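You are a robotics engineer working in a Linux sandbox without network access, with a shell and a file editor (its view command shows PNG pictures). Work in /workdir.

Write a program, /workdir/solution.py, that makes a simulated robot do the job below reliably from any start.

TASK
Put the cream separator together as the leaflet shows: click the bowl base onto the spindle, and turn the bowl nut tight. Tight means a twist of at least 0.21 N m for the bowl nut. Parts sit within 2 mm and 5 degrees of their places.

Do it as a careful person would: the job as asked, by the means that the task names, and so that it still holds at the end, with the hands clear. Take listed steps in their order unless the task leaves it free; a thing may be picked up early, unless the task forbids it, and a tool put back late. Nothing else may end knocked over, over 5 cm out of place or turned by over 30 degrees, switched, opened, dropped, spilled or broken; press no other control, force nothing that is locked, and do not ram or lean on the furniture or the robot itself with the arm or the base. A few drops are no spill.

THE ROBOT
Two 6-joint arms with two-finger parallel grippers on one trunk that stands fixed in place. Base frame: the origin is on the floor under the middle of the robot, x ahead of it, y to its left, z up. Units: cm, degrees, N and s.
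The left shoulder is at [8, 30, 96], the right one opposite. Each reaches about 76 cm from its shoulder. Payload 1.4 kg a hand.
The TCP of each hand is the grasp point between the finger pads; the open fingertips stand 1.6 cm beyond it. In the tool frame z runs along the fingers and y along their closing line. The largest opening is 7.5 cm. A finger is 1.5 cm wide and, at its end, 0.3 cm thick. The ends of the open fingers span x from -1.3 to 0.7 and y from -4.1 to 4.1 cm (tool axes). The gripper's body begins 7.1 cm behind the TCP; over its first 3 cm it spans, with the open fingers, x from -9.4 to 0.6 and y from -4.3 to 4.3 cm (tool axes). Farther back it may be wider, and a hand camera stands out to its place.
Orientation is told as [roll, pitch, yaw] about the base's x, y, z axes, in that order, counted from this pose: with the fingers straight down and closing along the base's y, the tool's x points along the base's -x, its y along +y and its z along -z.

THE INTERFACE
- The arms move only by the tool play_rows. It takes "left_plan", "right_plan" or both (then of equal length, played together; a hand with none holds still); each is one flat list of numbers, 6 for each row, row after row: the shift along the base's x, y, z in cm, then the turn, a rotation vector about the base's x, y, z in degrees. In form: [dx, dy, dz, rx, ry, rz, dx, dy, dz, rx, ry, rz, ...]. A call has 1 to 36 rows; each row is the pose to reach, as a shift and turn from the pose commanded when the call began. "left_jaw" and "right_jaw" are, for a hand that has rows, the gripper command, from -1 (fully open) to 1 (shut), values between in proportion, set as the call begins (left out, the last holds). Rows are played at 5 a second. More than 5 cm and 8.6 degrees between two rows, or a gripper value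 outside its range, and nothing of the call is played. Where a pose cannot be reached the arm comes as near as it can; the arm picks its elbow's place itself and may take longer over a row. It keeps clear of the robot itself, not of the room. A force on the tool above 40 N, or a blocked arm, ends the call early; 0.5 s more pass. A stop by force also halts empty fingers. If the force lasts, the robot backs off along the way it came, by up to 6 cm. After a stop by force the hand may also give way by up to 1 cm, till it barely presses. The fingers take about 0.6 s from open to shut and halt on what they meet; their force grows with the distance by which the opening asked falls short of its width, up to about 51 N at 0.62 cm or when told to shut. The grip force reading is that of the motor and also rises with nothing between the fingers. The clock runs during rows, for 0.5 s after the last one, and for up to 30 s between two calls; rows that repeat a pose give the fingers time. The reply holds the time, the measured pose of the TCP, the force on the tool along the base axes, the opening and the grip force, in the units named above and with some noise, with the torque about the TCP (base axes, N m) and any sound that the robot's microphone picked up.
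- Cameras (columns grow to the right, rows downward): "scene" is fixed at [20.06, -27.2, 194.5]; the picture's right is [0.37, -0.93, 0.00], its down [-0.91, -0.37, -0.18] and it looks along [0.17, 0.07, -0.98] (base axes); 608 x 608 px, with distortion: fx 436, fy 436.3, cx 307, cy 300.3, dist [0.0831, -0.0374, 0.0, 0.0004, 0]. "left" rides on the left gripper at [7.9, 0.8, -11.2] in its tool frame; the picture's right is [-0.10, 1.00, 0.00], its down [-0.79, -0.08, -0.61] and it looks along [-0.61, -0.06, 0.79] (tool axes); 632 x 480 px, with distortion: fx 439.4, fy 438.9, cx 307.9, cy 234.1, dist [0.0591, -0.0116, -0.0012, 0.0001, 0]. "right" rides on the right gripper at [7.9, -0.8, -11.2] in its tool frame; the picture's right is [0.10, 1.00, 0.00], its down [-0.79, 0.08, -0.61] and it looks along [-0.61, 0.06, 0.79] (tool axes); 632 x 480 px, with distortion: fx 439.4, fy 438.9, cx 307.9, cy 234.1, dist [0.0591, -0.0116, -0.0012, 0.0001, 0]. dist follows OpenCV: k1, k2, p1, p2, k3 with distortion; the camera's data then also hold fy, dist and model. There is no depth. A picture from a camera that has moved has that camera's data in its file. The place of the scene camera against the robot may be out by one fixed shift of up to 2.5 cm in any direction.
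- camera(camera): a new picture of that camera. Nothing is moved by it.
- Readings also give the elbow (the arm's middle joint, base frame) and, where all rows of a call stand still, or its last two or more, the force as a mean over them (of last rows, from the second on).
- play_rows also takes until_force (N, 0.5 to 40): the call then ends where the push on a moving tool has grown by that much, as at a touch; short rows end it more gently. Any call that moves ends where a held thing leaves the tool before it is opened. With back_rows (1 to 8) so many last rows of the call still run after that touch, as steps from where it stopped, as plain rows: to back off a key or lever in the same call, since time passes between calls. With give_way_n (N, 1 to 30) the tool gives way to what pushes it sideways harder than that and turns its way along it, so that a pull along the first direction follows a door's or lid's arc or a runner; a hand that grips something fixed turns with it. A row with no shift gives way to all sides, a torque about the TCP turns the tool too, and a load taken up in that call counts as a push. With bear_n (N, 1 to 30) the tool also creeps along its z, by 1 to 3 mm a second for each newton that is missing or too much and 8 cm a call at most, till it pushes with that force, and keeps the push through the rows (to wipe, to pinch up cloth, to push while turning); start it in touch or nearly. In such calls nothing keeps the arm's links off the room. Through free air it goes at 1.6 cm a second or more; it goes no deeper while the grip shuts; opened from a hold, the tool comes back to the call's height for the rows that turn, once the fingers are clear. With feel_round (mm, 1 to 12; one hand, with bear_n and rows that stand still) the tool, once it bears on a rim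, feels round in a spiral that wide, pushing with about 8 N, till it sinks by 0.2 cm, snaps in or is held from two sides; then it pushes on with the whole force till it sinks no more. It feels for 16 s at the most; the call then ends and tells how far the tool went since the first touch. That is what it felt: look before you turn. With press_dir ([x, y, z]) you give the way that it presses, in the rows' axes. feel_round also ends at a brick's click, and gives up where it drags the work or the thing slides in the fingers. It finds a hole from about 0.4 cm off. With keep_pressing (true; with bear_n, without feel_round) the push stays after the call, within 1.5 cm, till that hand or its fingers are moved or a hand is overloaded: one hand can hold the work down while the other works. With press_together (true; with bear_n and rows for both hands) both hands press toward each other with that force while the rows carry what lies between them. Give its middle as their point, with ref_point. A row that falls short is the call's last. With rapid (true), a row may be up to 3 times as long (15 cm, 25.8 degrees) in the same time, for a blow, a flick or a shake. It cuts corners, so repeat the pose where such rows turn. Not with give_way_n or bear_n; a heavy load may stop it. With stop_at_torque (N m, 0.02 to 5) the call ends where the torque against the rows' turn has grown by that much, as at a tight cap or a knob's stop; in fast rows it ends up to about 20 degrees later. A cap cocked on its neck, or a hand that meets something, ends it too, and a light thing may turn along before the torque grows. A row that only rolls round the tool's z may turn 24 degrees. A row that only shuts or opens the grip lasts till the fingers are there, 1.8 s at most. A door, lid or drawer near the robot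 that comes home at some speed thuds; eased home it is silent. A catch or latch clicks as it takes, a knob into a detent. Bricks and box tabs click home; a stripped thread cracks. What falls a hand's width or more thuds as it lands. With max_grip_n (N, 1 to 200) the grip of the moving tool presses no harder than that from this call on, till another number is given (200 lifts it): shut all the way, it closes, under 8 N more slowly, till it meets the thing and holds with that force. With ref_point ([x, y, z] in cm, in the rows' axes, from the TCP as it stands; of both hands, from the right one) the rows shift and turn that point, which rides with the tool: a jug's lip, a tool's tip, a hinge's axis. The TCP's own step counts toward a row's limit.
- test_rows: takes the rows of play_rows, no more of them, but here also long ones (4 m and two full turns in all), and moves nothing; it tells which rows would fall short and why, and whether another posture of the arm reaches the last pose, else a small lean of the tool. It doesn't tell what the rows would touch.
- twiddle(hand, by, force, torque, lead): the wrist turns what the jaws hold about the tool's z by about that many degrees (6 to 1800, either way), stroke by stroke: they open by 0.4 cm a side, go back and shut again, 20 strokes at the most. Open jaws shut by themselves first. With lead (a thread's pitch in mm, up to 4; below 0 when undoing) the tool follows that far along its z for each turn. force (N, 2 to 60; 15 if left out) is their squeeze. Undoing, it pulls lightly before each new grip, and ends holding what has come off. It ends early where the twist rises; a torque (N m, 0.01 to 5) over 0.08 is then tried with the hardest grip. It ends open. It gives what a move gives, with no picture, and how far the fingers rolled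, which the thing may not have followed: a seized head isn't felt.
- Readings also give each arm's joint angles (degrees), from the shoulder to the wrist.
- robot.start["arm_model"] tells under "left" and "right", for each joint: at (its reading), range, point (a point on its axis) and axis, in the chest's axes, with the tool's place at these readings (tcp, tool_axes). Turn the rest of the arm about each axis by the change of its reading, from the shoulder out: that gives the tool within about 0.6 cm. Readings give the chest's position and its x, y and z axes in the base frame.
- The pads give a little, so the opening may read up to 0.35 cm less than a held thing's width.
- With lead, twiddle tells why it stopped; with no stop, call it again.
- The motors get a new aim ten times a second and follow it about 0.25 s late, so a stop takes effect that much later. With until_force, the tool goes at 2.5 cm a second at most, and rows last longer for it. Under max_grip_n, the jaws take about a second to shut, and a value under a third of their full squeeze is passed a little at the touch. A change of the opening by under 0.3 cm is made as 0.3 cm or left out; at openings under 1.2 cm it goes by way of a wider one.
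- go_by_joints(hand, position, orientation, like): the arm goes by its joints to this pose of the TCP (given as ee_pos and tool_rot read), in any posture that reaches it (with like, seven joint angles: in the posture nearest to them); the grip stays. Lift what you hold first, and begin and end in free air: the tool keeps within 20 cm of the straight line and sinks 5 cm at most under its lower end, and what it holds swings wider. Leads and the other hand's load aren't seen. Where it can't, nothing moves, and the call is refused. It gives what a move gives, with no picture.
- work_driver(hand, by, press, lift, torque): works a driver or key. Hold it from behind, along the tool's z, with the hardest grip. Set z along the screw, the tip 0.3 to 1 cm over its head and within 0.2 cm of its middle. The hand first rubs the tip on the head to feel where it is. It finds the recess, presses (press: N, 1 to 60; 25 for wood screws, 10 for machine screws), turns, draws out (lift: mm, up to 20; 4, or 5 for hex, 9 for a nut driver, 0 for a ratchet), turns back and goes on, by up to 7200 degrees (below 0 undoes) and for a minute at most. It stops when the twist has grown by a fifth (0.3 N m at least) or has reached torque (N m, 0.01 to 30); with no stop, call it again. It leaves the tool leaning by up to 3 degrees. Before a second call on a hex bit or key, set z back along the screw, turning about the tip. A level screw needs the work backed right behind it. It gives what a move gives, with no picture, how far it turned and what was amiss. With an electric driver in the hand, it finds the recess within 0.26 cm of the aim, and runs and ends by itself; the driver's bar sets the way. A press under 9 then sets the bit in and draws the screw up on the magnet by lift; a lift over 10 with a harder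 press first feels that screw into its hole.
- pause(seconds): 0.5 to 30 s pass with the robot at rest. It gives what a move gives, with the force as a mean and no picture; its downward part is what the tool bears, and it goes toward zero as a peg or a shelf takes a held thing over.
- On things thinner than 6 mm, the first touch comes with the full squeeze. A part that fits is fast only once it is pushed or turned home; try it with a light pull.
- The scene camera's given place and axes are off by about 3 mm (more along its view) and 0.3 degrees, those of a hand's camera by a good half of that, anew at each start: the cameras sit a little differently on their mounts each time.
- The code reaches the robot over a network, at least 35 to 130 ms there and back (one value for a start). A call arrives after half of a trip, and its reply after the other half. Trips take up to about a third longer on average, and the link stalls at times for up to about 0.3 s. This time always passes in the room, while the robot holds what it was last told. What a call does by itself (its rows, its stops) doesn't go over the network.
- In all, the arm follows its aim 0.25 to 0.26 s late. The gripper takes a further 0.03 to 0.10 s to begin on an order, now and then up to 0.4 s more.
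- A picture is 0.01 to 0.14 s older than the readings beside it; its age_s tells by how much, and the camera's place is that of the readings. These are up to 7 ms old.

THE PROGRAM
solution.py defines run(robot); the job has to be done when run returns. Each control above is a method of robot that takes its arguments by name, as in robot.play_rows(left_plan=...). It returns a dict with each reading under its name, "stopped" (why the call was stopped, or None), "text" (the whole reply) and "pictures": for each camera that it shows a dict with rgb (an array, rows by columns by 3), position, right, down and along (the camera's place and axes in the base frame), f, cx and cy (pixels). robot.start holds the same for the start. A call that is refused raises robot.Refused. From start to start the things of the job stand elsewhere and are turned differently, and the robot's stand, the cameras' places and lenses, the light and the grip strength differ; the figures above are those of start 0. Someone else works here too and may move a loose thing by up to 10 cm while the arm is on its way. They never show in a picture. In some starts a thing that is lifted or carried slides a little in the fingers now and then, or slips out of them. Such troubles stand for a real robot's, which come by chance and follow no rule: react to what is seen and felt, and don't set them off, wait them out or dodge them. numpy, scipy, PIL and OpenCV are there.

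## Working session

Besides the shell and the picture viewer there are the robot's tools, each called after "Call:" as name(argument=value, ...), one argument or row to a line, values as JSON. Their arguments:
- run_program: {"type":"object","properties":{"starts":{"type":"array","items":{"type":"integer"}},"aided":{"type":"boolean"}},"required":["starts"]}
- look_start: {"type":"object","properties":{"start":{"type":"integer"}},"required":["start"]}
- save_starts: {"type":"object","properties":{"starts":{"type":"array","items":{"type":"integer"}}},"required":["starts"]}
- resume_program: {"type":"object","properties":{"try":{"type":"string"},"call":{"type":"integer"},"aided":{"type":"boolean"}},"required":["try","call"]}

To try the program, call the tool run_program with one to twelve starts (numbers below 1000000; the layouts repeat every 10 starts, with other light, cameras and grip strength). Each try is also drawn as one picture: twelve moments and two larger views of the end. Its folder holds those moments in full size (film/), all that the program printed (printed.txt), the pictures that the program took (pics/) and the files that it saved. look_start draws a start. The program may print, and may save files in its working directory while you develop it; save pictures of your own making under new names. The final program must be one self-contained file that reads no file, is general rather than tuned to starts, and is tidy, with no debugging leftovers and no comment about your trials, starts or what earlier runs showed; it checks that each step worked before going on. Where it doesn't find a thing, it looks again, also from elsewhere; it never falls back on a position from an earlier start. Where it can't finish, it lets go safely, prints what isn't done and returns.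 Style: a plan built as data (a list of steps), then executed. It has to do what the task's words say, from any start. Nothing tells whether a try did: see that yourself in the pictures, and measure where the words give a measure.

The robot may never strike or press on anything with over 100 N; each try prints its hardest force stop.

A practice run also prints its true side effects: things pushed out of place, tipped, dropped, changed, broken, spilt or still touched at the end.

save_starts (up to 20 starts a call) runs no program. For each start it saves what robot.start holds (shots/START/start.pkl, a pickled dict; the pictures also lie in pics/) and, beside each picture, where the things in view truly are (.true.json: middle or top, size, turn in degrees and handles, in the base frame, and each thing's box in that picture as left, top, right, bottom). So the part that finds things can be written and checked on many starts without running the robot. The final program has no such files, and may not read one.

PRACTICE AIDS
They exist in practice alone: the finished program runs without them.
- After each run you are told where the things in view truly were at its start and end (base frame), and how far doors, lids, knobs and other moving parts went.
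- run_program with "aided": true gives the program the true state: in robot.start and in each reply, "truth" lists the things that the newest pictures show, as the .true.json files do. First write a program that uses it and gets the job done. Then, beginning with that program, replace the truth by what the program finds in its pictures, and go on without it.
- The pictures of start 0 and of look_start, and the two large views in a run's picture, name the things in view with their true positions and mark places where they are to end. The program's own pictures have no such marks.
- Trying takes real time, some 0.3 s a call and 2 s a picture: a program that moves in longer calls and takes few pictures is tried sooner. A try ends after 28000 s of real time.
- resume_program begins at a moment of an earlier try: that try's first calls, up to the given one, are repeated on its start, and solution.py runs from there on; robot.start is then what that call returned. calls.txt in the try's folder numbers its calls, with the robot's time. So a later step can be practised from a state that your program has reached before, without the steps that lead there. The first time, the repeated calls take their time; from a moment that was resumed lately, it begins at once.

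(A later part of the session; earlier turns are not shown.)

View /workdir/v/t.jpg

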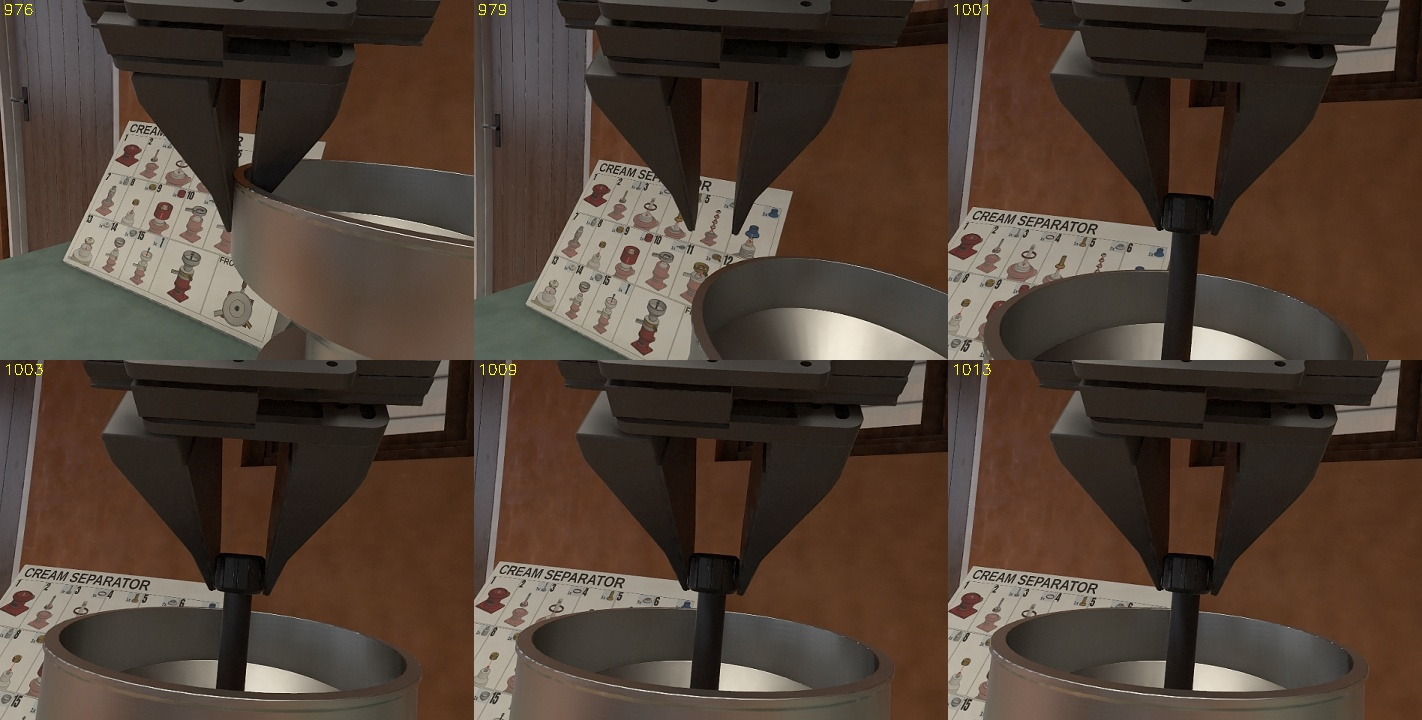

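```bash
cd /workdir; wc -l src/*.py; cat src/g_job.py
```

```text
   99 src/a_geometry.py
  196 src/b_shapes.py
  346 src/c_picture.py
  405 src/d_arm.py
  222 src/e_world.py
  253 src/f_plan.py
  453 src/g_job.py
 1974 total
# ---------------------------------------------------------------- the job

@dataclass
class Step:
    """One part of the leaflet. Heights are those of its foot above the table."""
    kind: str
    onto: str               # the part that centres it
    seat: float
    mouth: float            # where it first has to fit
    hover: float            # where it is lined up
    within: float = 0.07    # and how closely
    yaw: float = 0          # counted from the crank
    drop: float = 0         # how far above its seat the fingers have to let it go
    held: str = None        # what is done before they do
    finish: str = None      # what brings it home after that


DISCS = 7
PLAN = [
    Step("bowl base", "drive unit", 8.24, 9.5, 10.4, held="click"),
    Step("bowl seal", "bowl base", 8.98, 10.2, 18.9, drop=1.3, finish="push_home"),
    Step("milk distributor", "bowl base", 9.92, 17.9, 18.9),
    *[Step("cone disc", "bowl base", 10.37 + .415 * i, 14.2, 18.9, .14, drop=.8) for i in range(DISCS)],
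    Step("top disc", "bowl base", 10.37 + .415 * DISCS, 14.2, 18.9, .1),
    Step("bowl hood", "bowl base", 9.5, 11.2, 18.9),
    Step("bowl nut", "bowl base", 16.7, 17.9, 19.4, drop=1.55, held="start_thread", finish="tighten"),
    Step("bowl guard", "drive unit", 7.8, 8.45, 18.8),
    Step("skim spout", "bowl guard", 12.73, 13.2, 18.8, yaw=120),
    Step("cream spout", "skim spout", 14.69, 16.0, 18.8, yaw=-120),
    Step("float chamber", "cream spout", 16.63, 17.1, 18.8),
    Step("milk float", "float chamber", 18.58, 21.13, 22.0, .1),
    Step("milk tank", "float chamber", 20.54, 21.13, 22.2),
    Step("tank stopper", "milk tank", 21.48, 23.06, 24.0),
]
WORK_AREA = ((20, -85), (86, 47))
PARKED = np.array([-70, 0, 90, 80, 90, 0.])
TRIES = 6
SEATED = 0.18       # how far above or below its seat a part may be seen
TIGHT = 0.38        # N m as read, with room for the joints' friction


class Job:
    """Carries out the steps of the plan."""

    def __init__(self, robot):
        self.world = World(robot)
        self.way_back = None

    # Getting about

    def travel(self, arm, goal):
        for other in self.world.arms:
            if other is not arm and goal is not PARKED:
                self.park(other)
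        stations = route(self.world, arm, goal)
        legs = [arm.ramp(pair) for pair in zip(stations, stations[1:])]
        arm.play(np.vstack([np.vstack([rows, rows[-1]]) for rows in legs] + [goal]))

    def park(self, *arms):
        for arm in arms:
            if np.abs(arm.wish - PARKED).max() > 1:
                self.travel(arm, PARKED)

    def open_hand(self, arm, opening):
        """Sets the empty fingers to an opening; higher up if they would meet something here."""
        for _ in range(3):
            swept = np.vstack([arm.finger_spheres(arm.joints, width) for width in np.linspace(arm.opening, opening, 8)])
            if clearance(swept, self.world.bodies()) < 0.4:
                arm.slide(raised(arm.pose(), 3))
        arm.jaws(opening)

    def aim(self, arm, target, below, within_cm, part=None):
        """Brings the tool to the pose that target() gives, looking again till the pictures agree."""
        for attempt in range(5):
            if arm.solve(target())[1] > 0.05:
                raise Trouble("the place is out of reach")
            if not attempt or length(arm.offset(target())) > 2:
                self.travel(arm, arm.run_up(target()))
            arm.settle(target(), below, within_cm if attempt else 0.3)
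            self.look(arm, part)
            miss = arm.miss(arm.station(target(), below))
            log("  aim", attempt, miss)  # DEV
            if miss < within_cm * (1.3 + 0.3 * attempt):
                return
        raise Trouble("the hand does not come to rest over its place")

    # Seeing

    def survey(self):
        """Finds the parts in the scene picture, then looks them over with each hand."""
        world = self.world
        self.park(*world.arms)
        picture = world.scene.snap()
        wanted = ["drive unit"] + [step.kind for step in PLAN]
        hits = {kind: search(picture, kind, levels_of(kind)[0], *WORK_AREA) for kind in set(wanted)}
        for kind, place in share_out(wanted, hits):
            world.enter(picture, world.add(kind), place, 3.0)
            wanted.remove(kind)
        world.study(picture, world.scene, 0.1, rough=False)
        dev_picture(world, picture)  # DEV
        world.front = min((thing.place[0] for thing in world.standing()), default=35)
        for arm in world.arms[::-1]:
            azimuths = [arm.azimuth(thing.place) for thing in world.standing() if arm.distance(thing.place) < 66] or [0]
            for i, azimuth in enumerate(np.linspace(min(azimuths) + 8, max(azimuths) - 8, 5)[::-1]):
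                reach, height, pitch = ((36, 97, 0), (46, 95, 22))[i % 2]
                place = arm.chain.pivots[0] * [1, 1, 0] + turned((reach, height), math.radians(azimuth))
                self.travel(arm, arm.solve(pitched(place, azimuth, pitch))[0])
                world.look(arm)
        for thing in world.things: log(thing.kind, thing.place, thing.yaw, thing.seen)  # DEV
        for part in [world.add(kind) for kind in wanted] + world.standing():
            if part.kind in PARTS and not part.seen:
                self.find(part)

    def find(self, part):
        """Looks for a part where it was last, then where the scene picture suggests, then all over the table."""
        world = self.world

        def places():
            if part.place.any():
                yield part.place
            self.park(*world.arms)
            picture = world.scene.snap()
            hits = [hit for level in levels_of(part.kind) for hit in search(picture, part.kind, level, *WORK_AREA)]
            for _, place in open_hits(part.kind, sorted(hits, key=lambda hit: -hit[0]), world.taken(part, {}))[:4]:
                yield place
            for y, x in itertools.product(range(-75, 40, 22), (6, 26)):
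                yield np.array([world.front + x, y, TABLE])

        for place in places():
            place = np.append(place[:2], TABLE)
            view = viewpoint(world, part, place)
            log("FIND", part.kind, place, bool(view))  # DEV
            if view:
                self.travel(*view)
                part.standing = False
                picture, shares = world.look(view[0])
                world.spot(picture, part, place, shares)
                if part.standing:
                    world.look(view[0])
                    return
        raise Trouble(f"the {part.kind} is not to be seen standing on the table")

    def look(self, arm, part=None):
        """Takes a picture, and makes sure of the part in the hand or of the one that it is going for."""
        expected = part and part.pose
        picture, shares = self.world.look(arm)
        if arm.load:
            self.see_load(arm, picture)
        elif part:
            part.seen = shares.get(part, 0) > 0.4
            if not part.seen or length(step_between(expected, part.pose) / [2, 2, .7, 1, 1, 15]) > 1:
                raise Trouble(f"the {part.kind} is not where it was")
        return picture

    def see_load(self, arm, picture):
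        """Measures how the part lies in the hand, where it may have slid."""
        part, tool = arm.load, arm.pose()
        turn = np.kron(np.eye(2), tool[:3, :3])
        spread = turn @ np.diag(np.square([.25, .06, .25, 1.5, 5, 1.5])) @ turn.T
        pads = frame(np.eye(3), carry(tool, np.array([0.1, 0, GRIPS[part.kind].depth])))
        slides = [[0, 0, -down, *tool[:3, 1] * tilt] for down in (0, 0.8) for tilt in (0, -12, 12, -26, 26)]
        guesses = nudged(pads, np.array(slides)) @ np.linalg.inv(pads) @ tool @ arm.hold
        pose, share = picture.best_fit(part.shape, guesses, self.world.bodies(part), pads[:3, 3], spread, 0.55)
        log("  load", share, "moved", step_between(arm.hold, np.linalg.inv(tool) @ pose), "tilt", tilt_of(pose), "opening", arm.opening)  # DEV
        if share < 0.36:
            raise Trouble(f"the {part.kind} is not to be seen in the hand")
        arm.hold = np.linalg.inv(tool) @ pose

    def inspect(self, arm, part, site):
        """Measures how a part sits at a site: its shift and turn from where it belongs."""
        leans = [(0, 0), (8, 0), (-8, 0), (0, 8), (0, -8)]
        guesses = [part.pose] + [nudged(upright(site.place, part.yaw), np.array([0, 0, height, *lean, 0]))
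                                 for height in (0, .5, 1, site.mouth) for lean in leans]
        for attempt in range(3):
            picture = self.look(arm)
            pose, share = picture.best_fit(part.shape, guesses, self.world.bodies(part), part.place, SITTING, 0.6)
            part.miss = step_between(upright(site.place, site.yaw if part.shape.blocks else part.yaw), pose)
            log("  left", part.place - site.place, share, part.miss)  # DEV
            if share > 0.5 - 0.05 * attempt:
                return
            arm.slide(raised(arm.pose(), 2.5))
        part.fitted = part.seen = False
        raise Trouble(f"the {part.kind} is not to be seen where it was put")

    # Handling

    def take(self, part, leg):
        """Grips a part and lifts it clear."""
        world, arm, grip = self.world, leg.arm, leg.grip
        rise = grip.headroom(part)

        def grasp():
            return grip.tool(part.place, part.yaw + leg.heading, leg.pitch, leg.side)

        self.open_hand(arm, grip.opening(grip.gap))
        world.belief.blur(part.cells[:2], 0.15)
        self.aim(arm, lambda: raised(grasp(), rise), rise, 0.11, part)
        arm.slide(grasp())
        if arm.offset(grasp())[2] > 0.7:
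            raise Trouble("the fingers are held up")
        arm.trim(grasp(), 0.25, 0.2)
        arm.jaws(0, 6, 9)
        arm.jaws(0, grip.force, 2)
        log("  shut", arm.offset(grasp()), arm.opening, arm.reading[arm.side + "_gripper_force"])  # DEV
        if abs(arm.opening - grip.width) > 0.5:
            arm.jaws(grip.opening(grip.gap))
            raise Trouble(f"the fingers did not close on the {part.kind}")
        stand, lifted = part.stand, raised(grasp(), max(rise, world.lift_for(part, part.place)))
        origin = stand_site(stand, part.kind) if stand else table_site(world.drive, part.place)
        self.way_back = replace(leg, site=origin, yaw=part.yaw) if stand or part.place[2] < TABLE + 1 else leg
        arm.load, arm.hold, part.standing, part.stand = part, np.linalg.inv(arm.pose()) @ part.pose, False, None
        arm.hold[1, 3] = -leg.side * grip.aside
        arm.slide(lifted)
        if stand:
            world.jog(stand)
        self.look(arm)

    def lower(self, leg):
        """Lines the part in the hand up over its site and lowers it there."""
        arm, site = leg.arm, leg.site
        brink = site.drop or site.mouth + 0.7

        def seated(height):
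            return upright(site.place + height * UP, leg.yaw) @ np.linalg.inv(arm.hold)

        for attempt in range(5):
            self.aim(arm, lambda: seated(site.hover), site.hover - site.mouth, site.within)
            lined_up = True
            if site.within < 0.1 and site.hover - brink > 1:
                arm.slide(seated(brink))
                self.look(arm)
                log("  brink", arm.offset(seated(brink)))  # DEV
                lined_up = abs(arm.offset(seated(brink))[1]) < 0.08 + 0.03 * attempt
                if lined_up:
                    arm.trim(seated(brink), 0.07, 0.25)
            if lined_up:
                arm.slide(seated(site.drop or -0.3))
                self.look(arm)
                log("  lowered", arm.offset(seated(0)), tilt_of(arm.pose() @ arm.hold), arm.reading[arm.side + "_ft_force"])  # DEV
                if arm.offset(seated(site.drop))[2] < SEATED + 0.12 + site.drop / 4:
                    return
            arm.slide(seated(site.hover))
        raise Trouble(f"the {arm.load.kind} does not go down to its place")

    def let_go(self, leg):
        """Opens the fingers and rises clear of the part."""
        arm, site, part = leg.arm, leg.site, leg.arm.load
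        pose = arm.pose() @ arm.hold
        arm.load = None
        part.put(site.place + UP * site.drop / 2, bearing(pose[:, 0]), [.1, .1, .1 + site.drop / 4, 2], site.anchor)
        part.stand = None if site.final or site.anchor is self.world.drive else site.anchor
        arm.jaws(leg.grip.opening(leg.grip.slack))
        arm.slide(raised(arm.pose(), leg.grip.headroom(part)))

    def draw_near(self, part):
        """Hooks the fingertips into a spout that lies too far off for a grip, and draws it nearer."""
        if not part.shape.blocks:
            raise Trouble(f"no grip takes the {part.kind} to its place")
        arm, yaw, pitch = best_hold(self.world, part, SPOUT_HOOK, part.pose)
        ways = [np.linspace(0, turned((far, 0), math.radians(yaw + 180 + aside)), 2 * far)
                for far in (8, 6, 4, 2) for aside in (0, -20, 20)]
        ways = [way for way in ways if has_room(self.world, part, upright(part.place + way, part.yaw))]
        if not ways:
            raise Trouble(f"there is no room to draw the {part.kind} nearer")
        log("DRAW", part.place, ways[0][-1], arm.side, pitch)  # DEV
        self.open_hand(arm, SPOUT_HOOK.width)
        self.aim(arm, lambda: raised(SPOUT_HOOK.tool(part.place, yaw, pitch), 2.5), 2.5, 0.15, part)
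        hook = SPOUT_HOOK.tool(part.place, yaw, pitch)
        arm.slide(hook)
        arm.trim(hook, 0.3, 0.2)
        part.seen = False
        arm.sweep(frame(hook[:3, :3], hook[:3, 3] + np.vstack([ways[0], ways[0][-2]])))
        part.put(part.place + ways[0][-1], part.yaw, [.5, .5, .03, 10])
        arm.slide(raised(arm.pose(), 3))

    # Bringing parts home

    def click(self, leg):
        """Presses the bowl base down till its catch is heard."""
        for force in (20, 28, 33):
            leg.arm.press(force)
            log("  press", force, step_between(upright(leg.site.place, leg.yaw), leg.arm.pose() @ leg.arm.hold), leg.arm.reading[leg.arm.side + "_ft_force"])  # DEV
            if "heard" in leg.arm.reading["text"]:
                return
        raise Trouble("the bowl base does not click onto the spindle")

    def reach_for(self, part, seat, grip, height):
        """Brings the fingers down to a part that is on its way home. Returns the arm and the tool's pose."""
        arm, yaw, pitch = best_hold(self.world, part, grip, upright(seat.place + height * UP))

        def tool():
            return grip.tool(seat.place + height * UP, yaw, pitch)

        self.open_hand(arm, grip.opening(grip.gap))
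        self.aim(arm, lambda: raised(tool(), 2.2), 1.8, 0.08)
        arm.slide(tool())
        return arm, tool()

    def push_home(self, seal, seat):
        """Pushes the seal down over the hub with both fingertips; one that lies askew is centred first."""
        for force in (22, 29, 33):
            for swing in (-45, 45) if length(seal.miss[3:5]) > 5 or force > 22 else ():
                arm, tool = self.reach_for(seal, seat, replace(SEAL_SQUEEZE, swing=swing), 0)
                arm.jaws(0, 6, 9)
                log("  squeezed", arm.opening)  # DEV
                arm.jaws(FULL_OPENING)
                arm.slide(raised(tool, 3))
            arm, tool = self.reach_for(seal, seat, SEAL_PUSH, 0.2)
            arm.press(force)
            arm.slide(raised(tool, 2))
            seal.put(seat.place, seal.yaw, [.1, .1, .3, 2], seat.anchor)
            self.inspect(arm, seal, seat)
            if seal.miss[2] < 0.16 and length(seal.miss[3:5]) < 3:
                return
        raise Trouble("the bowl seal does not go home")

    def start_thread(self, leg):
        """Sets the nut on its thread and gives it a first turn under a light push."""
        arm = leg.arm
        poses = np.array([upright(leg.site.place + 0.9 * UP, leg.yaw - turn) for turn in range(0, 51, 5)])
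        poses = poses @ np.linalg.inv(arm.hold)
        arm.slide(poses[0])
        arm.sweep(poses[np.cumprod(arm.reaches(poses)[1]) > 0], 3, stop_at_torque=0.3)

    def tighten(self, nut, seat):
        """Turns the nut down stroke by stroke. The fingers slip on it like a clutch, and grip harder till it is tight."""
        world, grip = self.world, GRIPS[nut.kind]
        height = nut.place[2] - seat.place[2]
        arm, tool = self.reach_for(nut, seat, grip, height)
        azimuth, pitch, force = arm.azimuth(seat.place), 180 - tilt_of(tool), 8

        def stroke(swings):
            return np.array([grip.tool(seat.place + height * UP, azimuth + swing, pitch) for swing in swings])

        swings = np.linspace(-50, 50, 17)
        joints, reached = arm.reaches(stroke(swings))
        swings = swings[reached & (clearance(arm.body_spheres(joints), world.bodies()) > 1)]
        for count in range(60):
            dev_state(self)  # DEV
            arm.jaws(grip.opening(grip.slack))
            arm.sweep(stroke(swings[swings > wrap(bearing(arm.pose()[:, 2]) - azimuth) - 5]))
            arm.jaws(0, force, 6)
            try:
                arm.sweep(stroke(swings[::-1]), 3, stop_at_torque=TIGHT)
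                twist = arm.twist(seat.place)
            except Stopped as stop:
                twist = TIGHT if "torque" in str(stop) else 0
            log("  stroke", count, force, "swing", wrap(bearing(arm.pose()[:, 2]) - azimuth), "twist", twist, arm.twist(seat.place), arm.reading[arm.side + "_torque"], arm.opening, arm.reading[arm.side + "_gripper_force"], "lag", arm.aim - arm.joints)  # DEV
            if count % 3 == 2 or twist > 0.16 or height < 0.2:
                world.belief.blur(nut.cells[2:3], 0.15)
                self.look(arm)
                sunk, height = height - (nut.place[2] - seat.place[2]), nut.place[2] - seat.place[2]
                log("  nut", height, sunk)  # DEV
                if twist >= TIGHT:
                    break
                if sunk < 0.02:
                    force = min(1.25 * force, 40)
        arm.jaws(grip.opening(grip.slack))
        arm.slide(raised(arm.pose(), grip.headroom(nut)))
        if twist < TIGHT or height > SEATED:
            raise Trouble("the bowl nut does not come tight")

    # The steps

    def move_on(self, part, step):
        """Takes a part one leg further on its way to its seat."""
        world = self.world
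        if not (part.standing and part.seen):
            self.find(part)
        seat = self.seat_of(step)
        leg = plan_leg(world, part, seat, 15) or plan_leg(world, part, seat, 50)
        if leg is None:
            self.draw_near(part)
            return
        log("LEG", part.kind, leg.arm.side, leg.pitch, leg.side, "swing", wrap(part.yaw + leg.heading - leg.arm.azimuth(part.place)), wrap(leg.yaw + leg.heading - leg.arm.azimuth(leg.site.place)), "to", leg.site.place)  # DEV
        self.take(part, leg)
        self.lower(leg)
        if leg.site is seat and step.held:
            getattr(self, step.held)(leg)
        self.let_go(leg)
        if leg.site is seat:
            part.fitted = True
            self.inspect(leg.arm, part, seat)
            limits = [.7, .7, 1.6, 20, 20, 20] if step.finish else [.3, .3, SEATED, 4, 4, 4]
            if (np.abs(part.miss) > limits).any():
                part.fitted = False
                part.put(seat.place + part.miss[:3], part.yaw, [.1, .1, .1, 2], seat.anchor)
                raise Trouble(f"the {part.kind} does not sit in its place")

    def seat_of(self, step):
        return Site(self.world.standing(step.onto)[0], step.seat, step.hover - step.seat, step.mouth - step.seat,
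                    step.drop, step.within, yaw=self.world.drive.yaw + step.yaw, final=True)

    def fit(self, step):
        """Does one step of the plan."""
        world = self.world
        loose = [thing for thing in world.things if thing.kind == step.kind and not thing.fitted]
        part = min(loose, key=lambda thing: world.arms[0].distance(thing.place))

        def attempt():
            for _ in range(4):
                if not part.fitted:
                    self.move_on(part, step)
            if not part.fitted:
                raise Trouble(f"the {part.kind} does not get to its place")
            if step.finish:
                getattr(self, step.finish)(part, self.seat_of(step))

        self.persist(attempt)

    def persist(self, attempt):
        """Tries something again and again, freeing the hands after each trouble."""
        for tries_left in reversed(range(TRIES)):
            try:
                attempt()
                return
            except Trouble as trouble:
                log("TROUBLE", trouble)  # DEV
                for arm in self.world.arms:
                    self.free(arm)
                if not tries_left:
                    raise
                print(f"Trying again, as {trouble}.")

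    def free(self, arm):
        """Empties a hand and lifts it clear. A part that is still in it goes back to where it came from."""
        world, part = self.world, arm.load
        if part and arm.opening > self.way_back.grip.width / 2 - 0.1:
            with suppress(Trouble):
                arm.slide(raised(arm.pose(), world.lift_for(part, (arm.pose() @ arm.hold)[:3, 3])))
                self.lower(self.way_back)
                self.let_go(self.way_back)
        if arm.load:
            part.put((arm.pose() @ arm.hold)[:3, 3], part.yaw, [3, 3, 3, 10])
            arm.load, part.standing = None, False
        with suppress(Trouble):
            if clearance(arm.spheres(arm.joints[None]), world.bodies())[0] < 1.5:
                arm.jaws(arm.opening + 1)
                arm.slide(raised(arm.pose(), 5))


def run(robot):
    job = Job(robot)
    undone = list(PLAN)
    try:
        job.survey()
        while undone:
            job.fit(undone[0])
            del undone[0]
    except Trouble as trouble:
        print(f"Stopped, as {trouble}. Not done: {', '.join(step.kind for step in undone)}.")
    with suppress(Trouble):
        job.park(*job.world.arms)
```

```bash
cd /workdir; cat src/f_plan.py; cat cfg.py; cat devrun.py; cat devpre.py; cat build.py
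```

```text
# ---------------------------------------------------------------- grips, sites and routes

@dataclass
class Grip:
    """How a part is held."""
    width: float            # of what lies between the pads
    low: float              # the fingers' lowest corner above the part's foot
    depth: float            # where along the fingers the part touches them
    aside: float = 0        # from the part's axis to the wall that is pinched
    gap: float = 0.9        # beside each finger on the way in
    slack: float = 0.45     # beside each finger when it lets go
    force: float = 200
    pitch: float = 40       # the tool's lean that suits best
    swing: float = 0        # and its yaw, from the line out of the shoulder

    def opening(self, room):
        return min(self.width + 2 * room, FULL_OPENING)

    def headroom(self, part):
        """How far the tool rises from the part to be clear of it."""
        return max(part.shape.height - self.low + 1.5, 3.0)

    def tool(self, place, yaw, pitch, side=0):
        """The tool's pose on a part whose foot is at the place."""
        axes = pitched(place, yaw, pitch)[:3, :3]
        shift = axes @ [-0.1, side * self.aside, -self.depth]
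        shift[2] = self.low - axes[2] @ [FINGER_BACK, 0, 1.6]
        return frame(axes, place + shift)


GRIPS = {
    "bowl base": Grip(1.6, 4.5, 0, pitch=30),
    "bowl seal": Grip(.39, -.15, 1.2, aside=2.945, gap=.65, slack=.3, force=15, pitch=55),
    "milk distributor": Grip(2.36, 2.6, .3),
    "cone disc": Grip(4.96, -.75, .6, force=15),
    "top disc": Grip(3.08, 1.45, .8),
    "bowl hood": Grip(6.26, 2.2, .3),
    "bowl nut": Grip(3.18, .42, 1, slack=.7),
    "bowl guard": Grip(.36, 3.9, .7, aside=4.86, gap=.7, slack=.55),
    "skim spout": Grip(.28, 1.05, .9, aside=5.33, gap=.6, slack=.55),
    "cream spout": Grip(.28, 1.05, .9, aside=5.33, gap=.6, slack=.55),
    "float chamber": Grip(6.3, 2.3, .5),
    "milk float": Grip(1.4, 1.1, 1, gap=.7, slack=.3, force=25, pitch=35),
    "milk tank": Grip(.42, 4.0, .2, aside=6.69, gap=.8, slack=.6),
    "tank stopper": Grip(2.22, 6.0, .7, pitch=50),
}
SEAL_PUSH = Grip(5.6, .5, .9, gap=0)                # a fingertip on either side of the seal
SEAL_SQUEEZE = Grip(6.36, -.2, .7, gap=.6)          # round the seal and the flange under it
SPOUT_HOOK = Grip(1.5, 1.65, 5.7, gap=0, pitch=55)  # both fingertips behind a spout's near wall


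@dataclass
class Site:
    """A place for a part, counted from another thing."""
    anchor: Thing
    height: float               # of the part's foot above the table
    hover: float                # the height above that from which it is lowered
    mouth: float = 0            # the height above it at which it first has to fit
    drop: float = 0             # the height above it at which the fingers have to let go
    within: float = 0.25        # how closely it has to be lined up
    offset: tuple = (0, 0)
    yaw: float = 0
    final: bool = False

    @property
    def place(self):
        return np.append(self.anchor.place[:2] + self.offset, TABLE + self.height)


@dataclass
class Leg:
    """One arm's move of a part to a site."""
    grip: Grip
    arm: Arm
    pitch: float
    side: int
    heading: float              # the tool's yaw less the part's
    site: Site
    yaw: float                  # the part's at the site
    cost: float


def stand_site(stand, kind):
    height = STANDS[kind][1]
    top = stand.shape.height - height
    return Site(stand, height, top + 0.9, top, within=0.07 if kind == "tank stopper" else 0.14)


def table_site(anchor, place):
    return Site(anchor, 0, 2.5, offset=(place - anchor.place)[:2])


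def clearance(spheres, bodies):
    """How far each set of spheres keeps from the table and the bodies."""
    points, radii = spheres[..., :3], spheres[..., 3]
    gaps = points[..., 2] - TABLE
    for shape, pose in bodies:
        near = points[..., 2] - radii < pose[2, 3] + shape.height + 3
        near &= np.hypot(points[..., 0] - pose[0, 3], points[..., 1] - pose[1, 3]) - radii < shape.span + 3
        if near.any():
            gaps[near] = np.minimum(gaps[near], shape.clearance(within(pose, points[near])))
    return (gaps - radii).min(-1)


def has_room(world, part, poses):
    """Whether the part keeps clear of the others at all these poses on the table."""
    tips = spheres_at(carry(raised(poses, 0.6), part.shape.hull()), 0.0)
    return clearance(tips, world.bodies(part)).min() > 0.55


def holds(world, part, grip, pose, rise, room, leeway=15):
    """The ways to hold a part at a pose, with a rise above it free: {way: (cost, heading)}.

    A way is an arm, a pitch within the leeway, a side and, for a part that is not round, the heading.
    """
    place, yaw = pose[:3, 3], bearing(pose[:, 0])
    bodies = [(other.shape, other.pose) for other in world.standing() if other is not part] + [(part.shape, pose)]
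    pitches, found = [pitch for pitch in range(20, 75, 5) if abs(pitch - grip.pitch) <= leeway], {}
    for arm in [arm for arm in world.arms if arm.distance(place) < 80]:
        swing = 65 if part.shape.blocks else 45
        headings = [h for h in range(-180, 180, 10) if abs(wrap(yaw + h - arm.azimuth(place) - grip.swing)) < swing]
        ways = np.array(list(itertools.product(pitches, (1, -1) if grip.aside else (0,), headings)))
        tools = np.array([grip.tool(place, yaw + heading, pitch, side) for pitch, side, heading in ways])
        joints, reached = arm.reaches(np.stack([raised(tools, h) for h in (0, rise / 2, rise + 2.5)], 1))
        ways, tools, joints = (values[reached.all(1)] for values in (ways, tools, joints))
        if not len(ways):
            continue
        fingers = clearance(arm.finger_spheres(joints[:, 0], grip.opening(room)), bodies)
        body = clearance(arm.body_spheres(joints), bodies).min(1)
        for (pitch, side, heading), tool, angles, finger_gap, body_gap in zip(ways, tools, joints, fingers, body):
            swung = wrap(yaw + heading - arm.azimuth(tool[:3, 3]) - grip.swing)
            cost = (((pitch - grip.pitch) / 15) ** 2 + (swung / 30) ** 2 + 4 * max(0, 0.5 - finger_gap)
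                    + max(0, 2.5 - body_gap) + (max(0, angles[:, 2].max() - 135) / 12) ** 2)
            way = (arm, pitch, side, heading if part.shape.blocks else None)
            if finger_gap > 0.03 and body_gap > 0.4 and cost < found.get(way, (math.inf,))[0]:
                found[way] = (cost, heading)
    return found


def best_hold(world, part, grip, pose):
    """The arm, the tool's yaw and the pitch that suit best to work on a part where it is."""
    ways = holds(world, part, grip, pose, 2.5, grip.gap)
    if not ways:
        raise Trouble(f"no hand gets at the {part.kind}")
    (arm, pitch, _, _), (_, heading) = min(ways.items(), key=lambda way: way[1][0])
    return arm, bearing(pose[:, 0]) + heading, pitch


def best_leg(grip, starts, ends, site, yaw):
    """The cheapest leg between the holds at two places, or None."""
    legs = [Leg(grip, *way[:3], starts[way][1], site, yaw + ends[way][1] - starts[way][1], starts[way][0] + ends[way][0])
            for way in starts if way in ends]
    return min(legs, key=lambda leg: leg.cost, default=None)


def resting_sites(world, part):
    """Where a part can wait between two legs: empty stands of its kind, or the roomiest spots of the table."""
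    if part.kind in STANDS:
        taken = [other.stand for other in world.standing()]
        empty = [stand for stand in world.standing(STANDS[part.kind][0]) if stand not in taken]
        empty.sort(key=lambda stand: max(arm.distance(stand.place) for arm in world.arms))
        return [stand_site(stand, part.kind) for stand in empty[:3]]
    others = [(other.shape, other.pose) for other in world.standing() if other is not part]
    spots = np.array([(world.front + x, y, TABLE + 30) for x in range(2, 25, 2) for y in range(-50, 20, 2)])
    angles = np.linspace(0, 2 * math.pi, 16, False)
    disc = np.vstack([turned((part.shape.radius * share, -29.4), angles) for share in (0.5, 1)])
    gaps = np.min([shape.clearance(within(pose, spots[:, None] + disc)).min(1) for shape, pose in others], 0)
    far = np.max([arm.distance(spots) for arm in world.arms], 0)
    merit = np.where(gaps > 1.2, np.minimum(gaps, 5) - 0.5 * np.maximum(far - 56, 0), -math.inf)
    sites = []
    while len(sites) < 3 and merit.max() > -math.inf:
        spot = spots[merit.argmax()]
        sites.append(table_site(world.drive, spot))
        merit[length(spots - spot) < 7] = -math.inf
    return sites


def plan_leg(world, part, seat, leeway):
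    """The next leg of a part's way to its seat: straight there, or to a resting site for another grip."""
    grip = GRIPS[part.kind]
    if grip.low < 0 and part.place[2] < TABLE + 1:
        grip = replace(grip, low=.06, depth=.9)
    rise = grip.headroom(part)
    starts = holds(world, part, grip, part.pose, max(rise, world.lift_for(part, part.place)), grip.gap, leeway)
    ends = holds(world, part, grip, upright(seat.place + seat.drop * UP, seat.yaw), max(seat.hover - seat.drop, rise),
                 grip.slack, leeway)
    direct = best_leg(grip, starts, ends, seat, seat.yaw)
    choices = [(direct.cost, direct)] if direct else []
    for site in resting_sites(world, part) if starts else ():
        if choices and min(cost for cost, _ in choices) < 8:
            break
        for yaw in range(-180, 180, 30) if part.shape.blocks else (0,):
            pose = upright(site.place, yaw)
            if site.height or has_room(world, part, pose):
                middles = holds(world, part, grip, pose, max(site.hover, rise), grip.gap, leeway)
                first, second = best_leg(grip, starts, middles, site, yaw), best_leg(grip, middles, ends, seat, 0)
                if first and second:
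                    choices.append((first.cost + second.cost + 3, first))
    log("  plan", part.kind, part.place, len(starts), len(ends), "direct", direct and round(direct.cost, 1), [round(c, 1) for c, _ in choices])  # DEV
    return min(choices, key=lambda choice: choice[0])[1] if choices else None


def viewpoint(world, part, place):
    """The arm and the joints for the best view of a place on the table where a part may be, or None."""
    ways = np.array(list(itertools.product((0, -30, 30), (0, 15, 30), (20, 25, 30, 36))))
    bodies, views = world.bodies(), []
    for arm in world.arms:
        axes = np.array([pitched(place, arm.azimuth(place) + swing, pitch)[:3, :3] for swing, pitch, _ in ways])
        ahead = arm.mount[:3, 3] + np.outer(ways[:, 2], [-0.37, 0, 0.93])
        tools = frame(axes, place - (axes @ ahead[..., None])[..., 0])
        joints, reached = arm.reaches(tools)
        free = reached & (clearance(arm.spheres(joints), bodies) > 3)
        for way, tool, angles in zip(ways[free], tools[free], joints[free]):
            hidden = not in_sight(place[None] + UP, (tool @ arm.mount)[:3, 3], world.bodies(part))[0]
            views.append((np.abs(way) @ [0.1, 0.3, 1] + 30 * hidden, arm, angles))
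    return min(views, key=lambda view: view[0])[1:] if views else None


def route(world, arm, goal):
    """Joint stations from where the arm is to a goal that keep the arm and its load clear of everything."""
    def via(joints, height, reach=math.inf):
        pose = arm.pose(joints)
        pose[2, 3] = max(pose[2, 3], height)
        out = (pose[:3, 3] - arm.chain.pivots[0]) * [1, 1, 0]
        pose[:3, 3] -= out * max(0, 1 - reach / length(out))
        return arm.chain.solve(pose @ np.linalg.inv(arm.fingers), joints, arm.flaws)[0]

    def candidates():
        yield [start, goal]
        for height in range(84, 117, 4):
            up, over = via(start, height), via(goal, height)
            yield [start, up, over, goal]
            for reach in (42, 32):
                yield [start, up, via(start, height, reach), via(goal, height, reach), over, goal]

    def shortfall(stations):
        path = np.vstack([start, arm.ramp(stations, 2.0)])
        gaps = clearance(arm.spheres(path), bodies)
        gone = np.append(0, np.cumsum(length(np.diff(arm.pose(path)[:, :3, 3], axis=0))))
        return (np.minimum(np.minimum(gaps[0] + 0.2 * gone, gaps[-1] + 0.2 * (gone[-1] - gone)), 2.5) - gaps).max()

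    start, bodies, tried = arm.wish, world.bodies(arm.load), []
    for stations in candidates():
        tried.append((shortfall(stations), stations))
        if tried[-1][0] < 0.15:
            break
    lack, stations = min(tried, key=lambda attempt: attempt[0])
    log("  route", len(tried), lack)  # DEV
    if lack > 1.5:
        raise Trouble("there is no free way for the arm")
    return stations


SET=dict(SEATED=0.6, TRIES=3)
class DevRobot:
    def __init__(self, robot):
        self.r, self.start, self.Refused = robot, robot.start, robot.Refused
        self.tape = open("tape.pkl", "wb")
    def __getattr__(self, name):
        def call(**kw):
            DEV["calls"] += 1
            r = getattr(self.r, name)(**kw)
            DEV["t"] = r.get("time_s", DEV["t"])
            if r.get("stopped"): log("   STOPPED", r["stopped"])
            heard = [l for l in r["text"].splitlines() if any(w in l.lower() for w in ("sound", "heard", "click", "thud", "crack"))]
            if heard: log("   HEARD", heard)
            pickle.dump((DEV["calls"], name, kw, r), self.tape); self.tape.flush()
            return r
        return call
def run(robot):
    resumed = robot.start.get("time_s", 0) > 1
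    robot = DEV["robot"] = DevRobot(robot); t = time.time()
    cfg = {}; exec(open("/workdir/cfg.py").read(), globals(), cfg)
    globals().update(cfg.get("SET", {}))
    try:
        first = 0
        if resumed:
            s = dev_load(*cfg["RESUME"]); job, first = s["job"], s["step"]
            if "resume" in cfg:
                first = cfg["resume"](robot, job, s)
        else:
            job = Job(robot); job.survey()
        for i, step in list(enumerate(PLAN))[first:cfg.get("LAST", 99)]:
            DEV["step"] = i; dev_state(job); job.fit(step)
        if cfg.get("LAST", 99) > 20:
            job.park(*job.world.arms); dev_state(job); print("all done")
    except Exception:
        log(traceback.format_exc()); print(traceback.format_exc()[-200:])
    print("real", round(time.time() - t), "cpu", round(time.process_time()), "calls", DEV["calls"], "pics", DEV["n"])

# ---------------------------------------------------------------- DEV
import pickle, time, os, traceback
np.set_printoptions(precision=2, suppress=True, linewidth=220)
DEV = {"n": 0, "file": None, "pics": True, "t": 0, "calls": 0, "dir": "."}
def log(*a):
    if DEV["file"] is None:
        DEV["file"] = open(DEV["dir"] + "/log.txt", "w")
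    print("%d|p%d" % (DEV["calls"], DEV["n"]), *[round(float(x), 2) if isinstance(x, (float, np.floating)) else x for x in a], file=DEV["file"], flush=True)
def dev_shares(shares):
    return " ".join("%s%d" % (t.kind.split()[0 if "spout" in t.kind or "top" == t.kind[:3] else -1][:4], s * 100) for t, s in shares.items())
def dev_picture(world, picture, extra=()):
    DEV["n"] += 1
    with open(DEV["dir"] + "/poses.pkl", "ab") as f:
        pickle.dump((DEV["calls"], DEV["n"], picture.pose, picture.free[::2, ::2].tobytes() if 0 else None, [(t.kind, t.pose, t.fitted) for t in world.standing()],
                     [(a.side, a.pose(), a.opening, a.load and a.load.kind, a.hold) for a in world.arms]), f)
    if not DEV["pics"]:
        return
    im = cv2.resize(np.ascontiguousarray(picture.rgb[..., ::-1]), None, fx=2, fy=2, interpolation=cv2.INTER_CUBIC)
    def dots(points, colour):
        for x, y in picture.project(points) * 2 + .5:
            cv2.circle(im, (int(x * 8), int(y * 8)), 6, colour, -1, cv2.LINE_AA, 3)
    for thing, outline in world.outlines(picture, world.standing()).items():
        dots(placed(outline, thing.pose)[:, 0], (0, 255, 0))
    held = [(a.load.shape, a.pose() @ a.hold) for a in world.arms if a.load]
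    for shape, pose in held + list(extra):
        dots(placed(picture.outline(shape, pose, []), pose)[:, 0], (255, 0, 255))
    os.makedirs(DEV["dir"] + "/dev", exist_ok=True)
    cv2.imwrite(DEV["dir"] + "/dev/%03d.jpg" % DEV["n"], im, [cv2.IMWRITE_JPEG_QUALITY, 80])
class DevPickler(pickle.Pickler):
    def persistent_id(self, o):
        if o is DEV.get("robot"): return "robot"
        if isinstance(o, type) and globals().get(o.__name__) is o: return "class:" + o.__name__
        if isinstance(o, Shape): return "shape:" + [k for k, v in SHAPES.items() if v is o][0]
class DevUnpickler(pickle.Unpickler):
    def persistent_load(self, p):
        return DEV.get("robot") if p == "robot" else globals()[p[6:]] if p[:6] == "class:" else SHAPES[p[6:]]
def dev_state(job, **more):
    os.makedirs(DEV["dir"] + "/state", exist_ok=True)
    with open(DEV["dir"] + "/state/%04d.pkl" % DEV["calls"], "wb") as f:
        DevPickler(f, 2).dump(dict(job=job, n=DEV["n"], step=DEV.get("step"), **more))
    log("   state", DEV["calls"])
def dev_load(run, call):
    import glob
    s = DevUnpickler(open(glob.glob("/workdir/runs/%s*/state/%04d.pkl" % (run, call))[0], "rb")).load()
    DEV["calls"], DEV["n"], DEV["step"] = call, s["n"], s["step"]
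    for a in s["job"].world.arms: a.__dict__.pop("strain", None)
    return s
class DevRobot:
    def __init__(self, robot):
        self.r, self.start, self.Refused = robot, robot.start, robot.Refused
        self.tape = open("tape.pkl", "wb")
    def __getattr__(self, name):
        def call(**kw):
            DEV["calls"] += 1
            r = getattr(self.r, name)(**kw)
            DEV["t"] = r.get("time_s", DEV["t"])
            if r.get("stopped"): log("   STOPPED", r["stopped"])
            heard = [l for l in r["text"].splitlines() if any(w in l.lower() for w in ("sound", "heard", "click", "thud", "crack"))]
            if heard: log("   HEARD", heard)
            pickle.dump((DEV["calls"], name, kw, r), self.tape); self.tape.flush()
            return r
        return call
import glob,re,sys
src=''.join(open(f).read() for f in sorted(glob.glob('/workdir/src/*.py'))).rstrip()+'\n'
open('/workdir/main.py','w').write(src+open('/workdir/devpre.py').read())
if 'dev' in sys.argv: open('/workdir/solution.py','w').write(src+open('/workdir/devpre.py').read()+open('/workdir/devrun.py').read())
if 'final' in sys.argv: open('/workdir/solution.py','w').write(''.join(l for l in src.splitlines(True) if not l.rstrip().endswith('# DEV')))
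```

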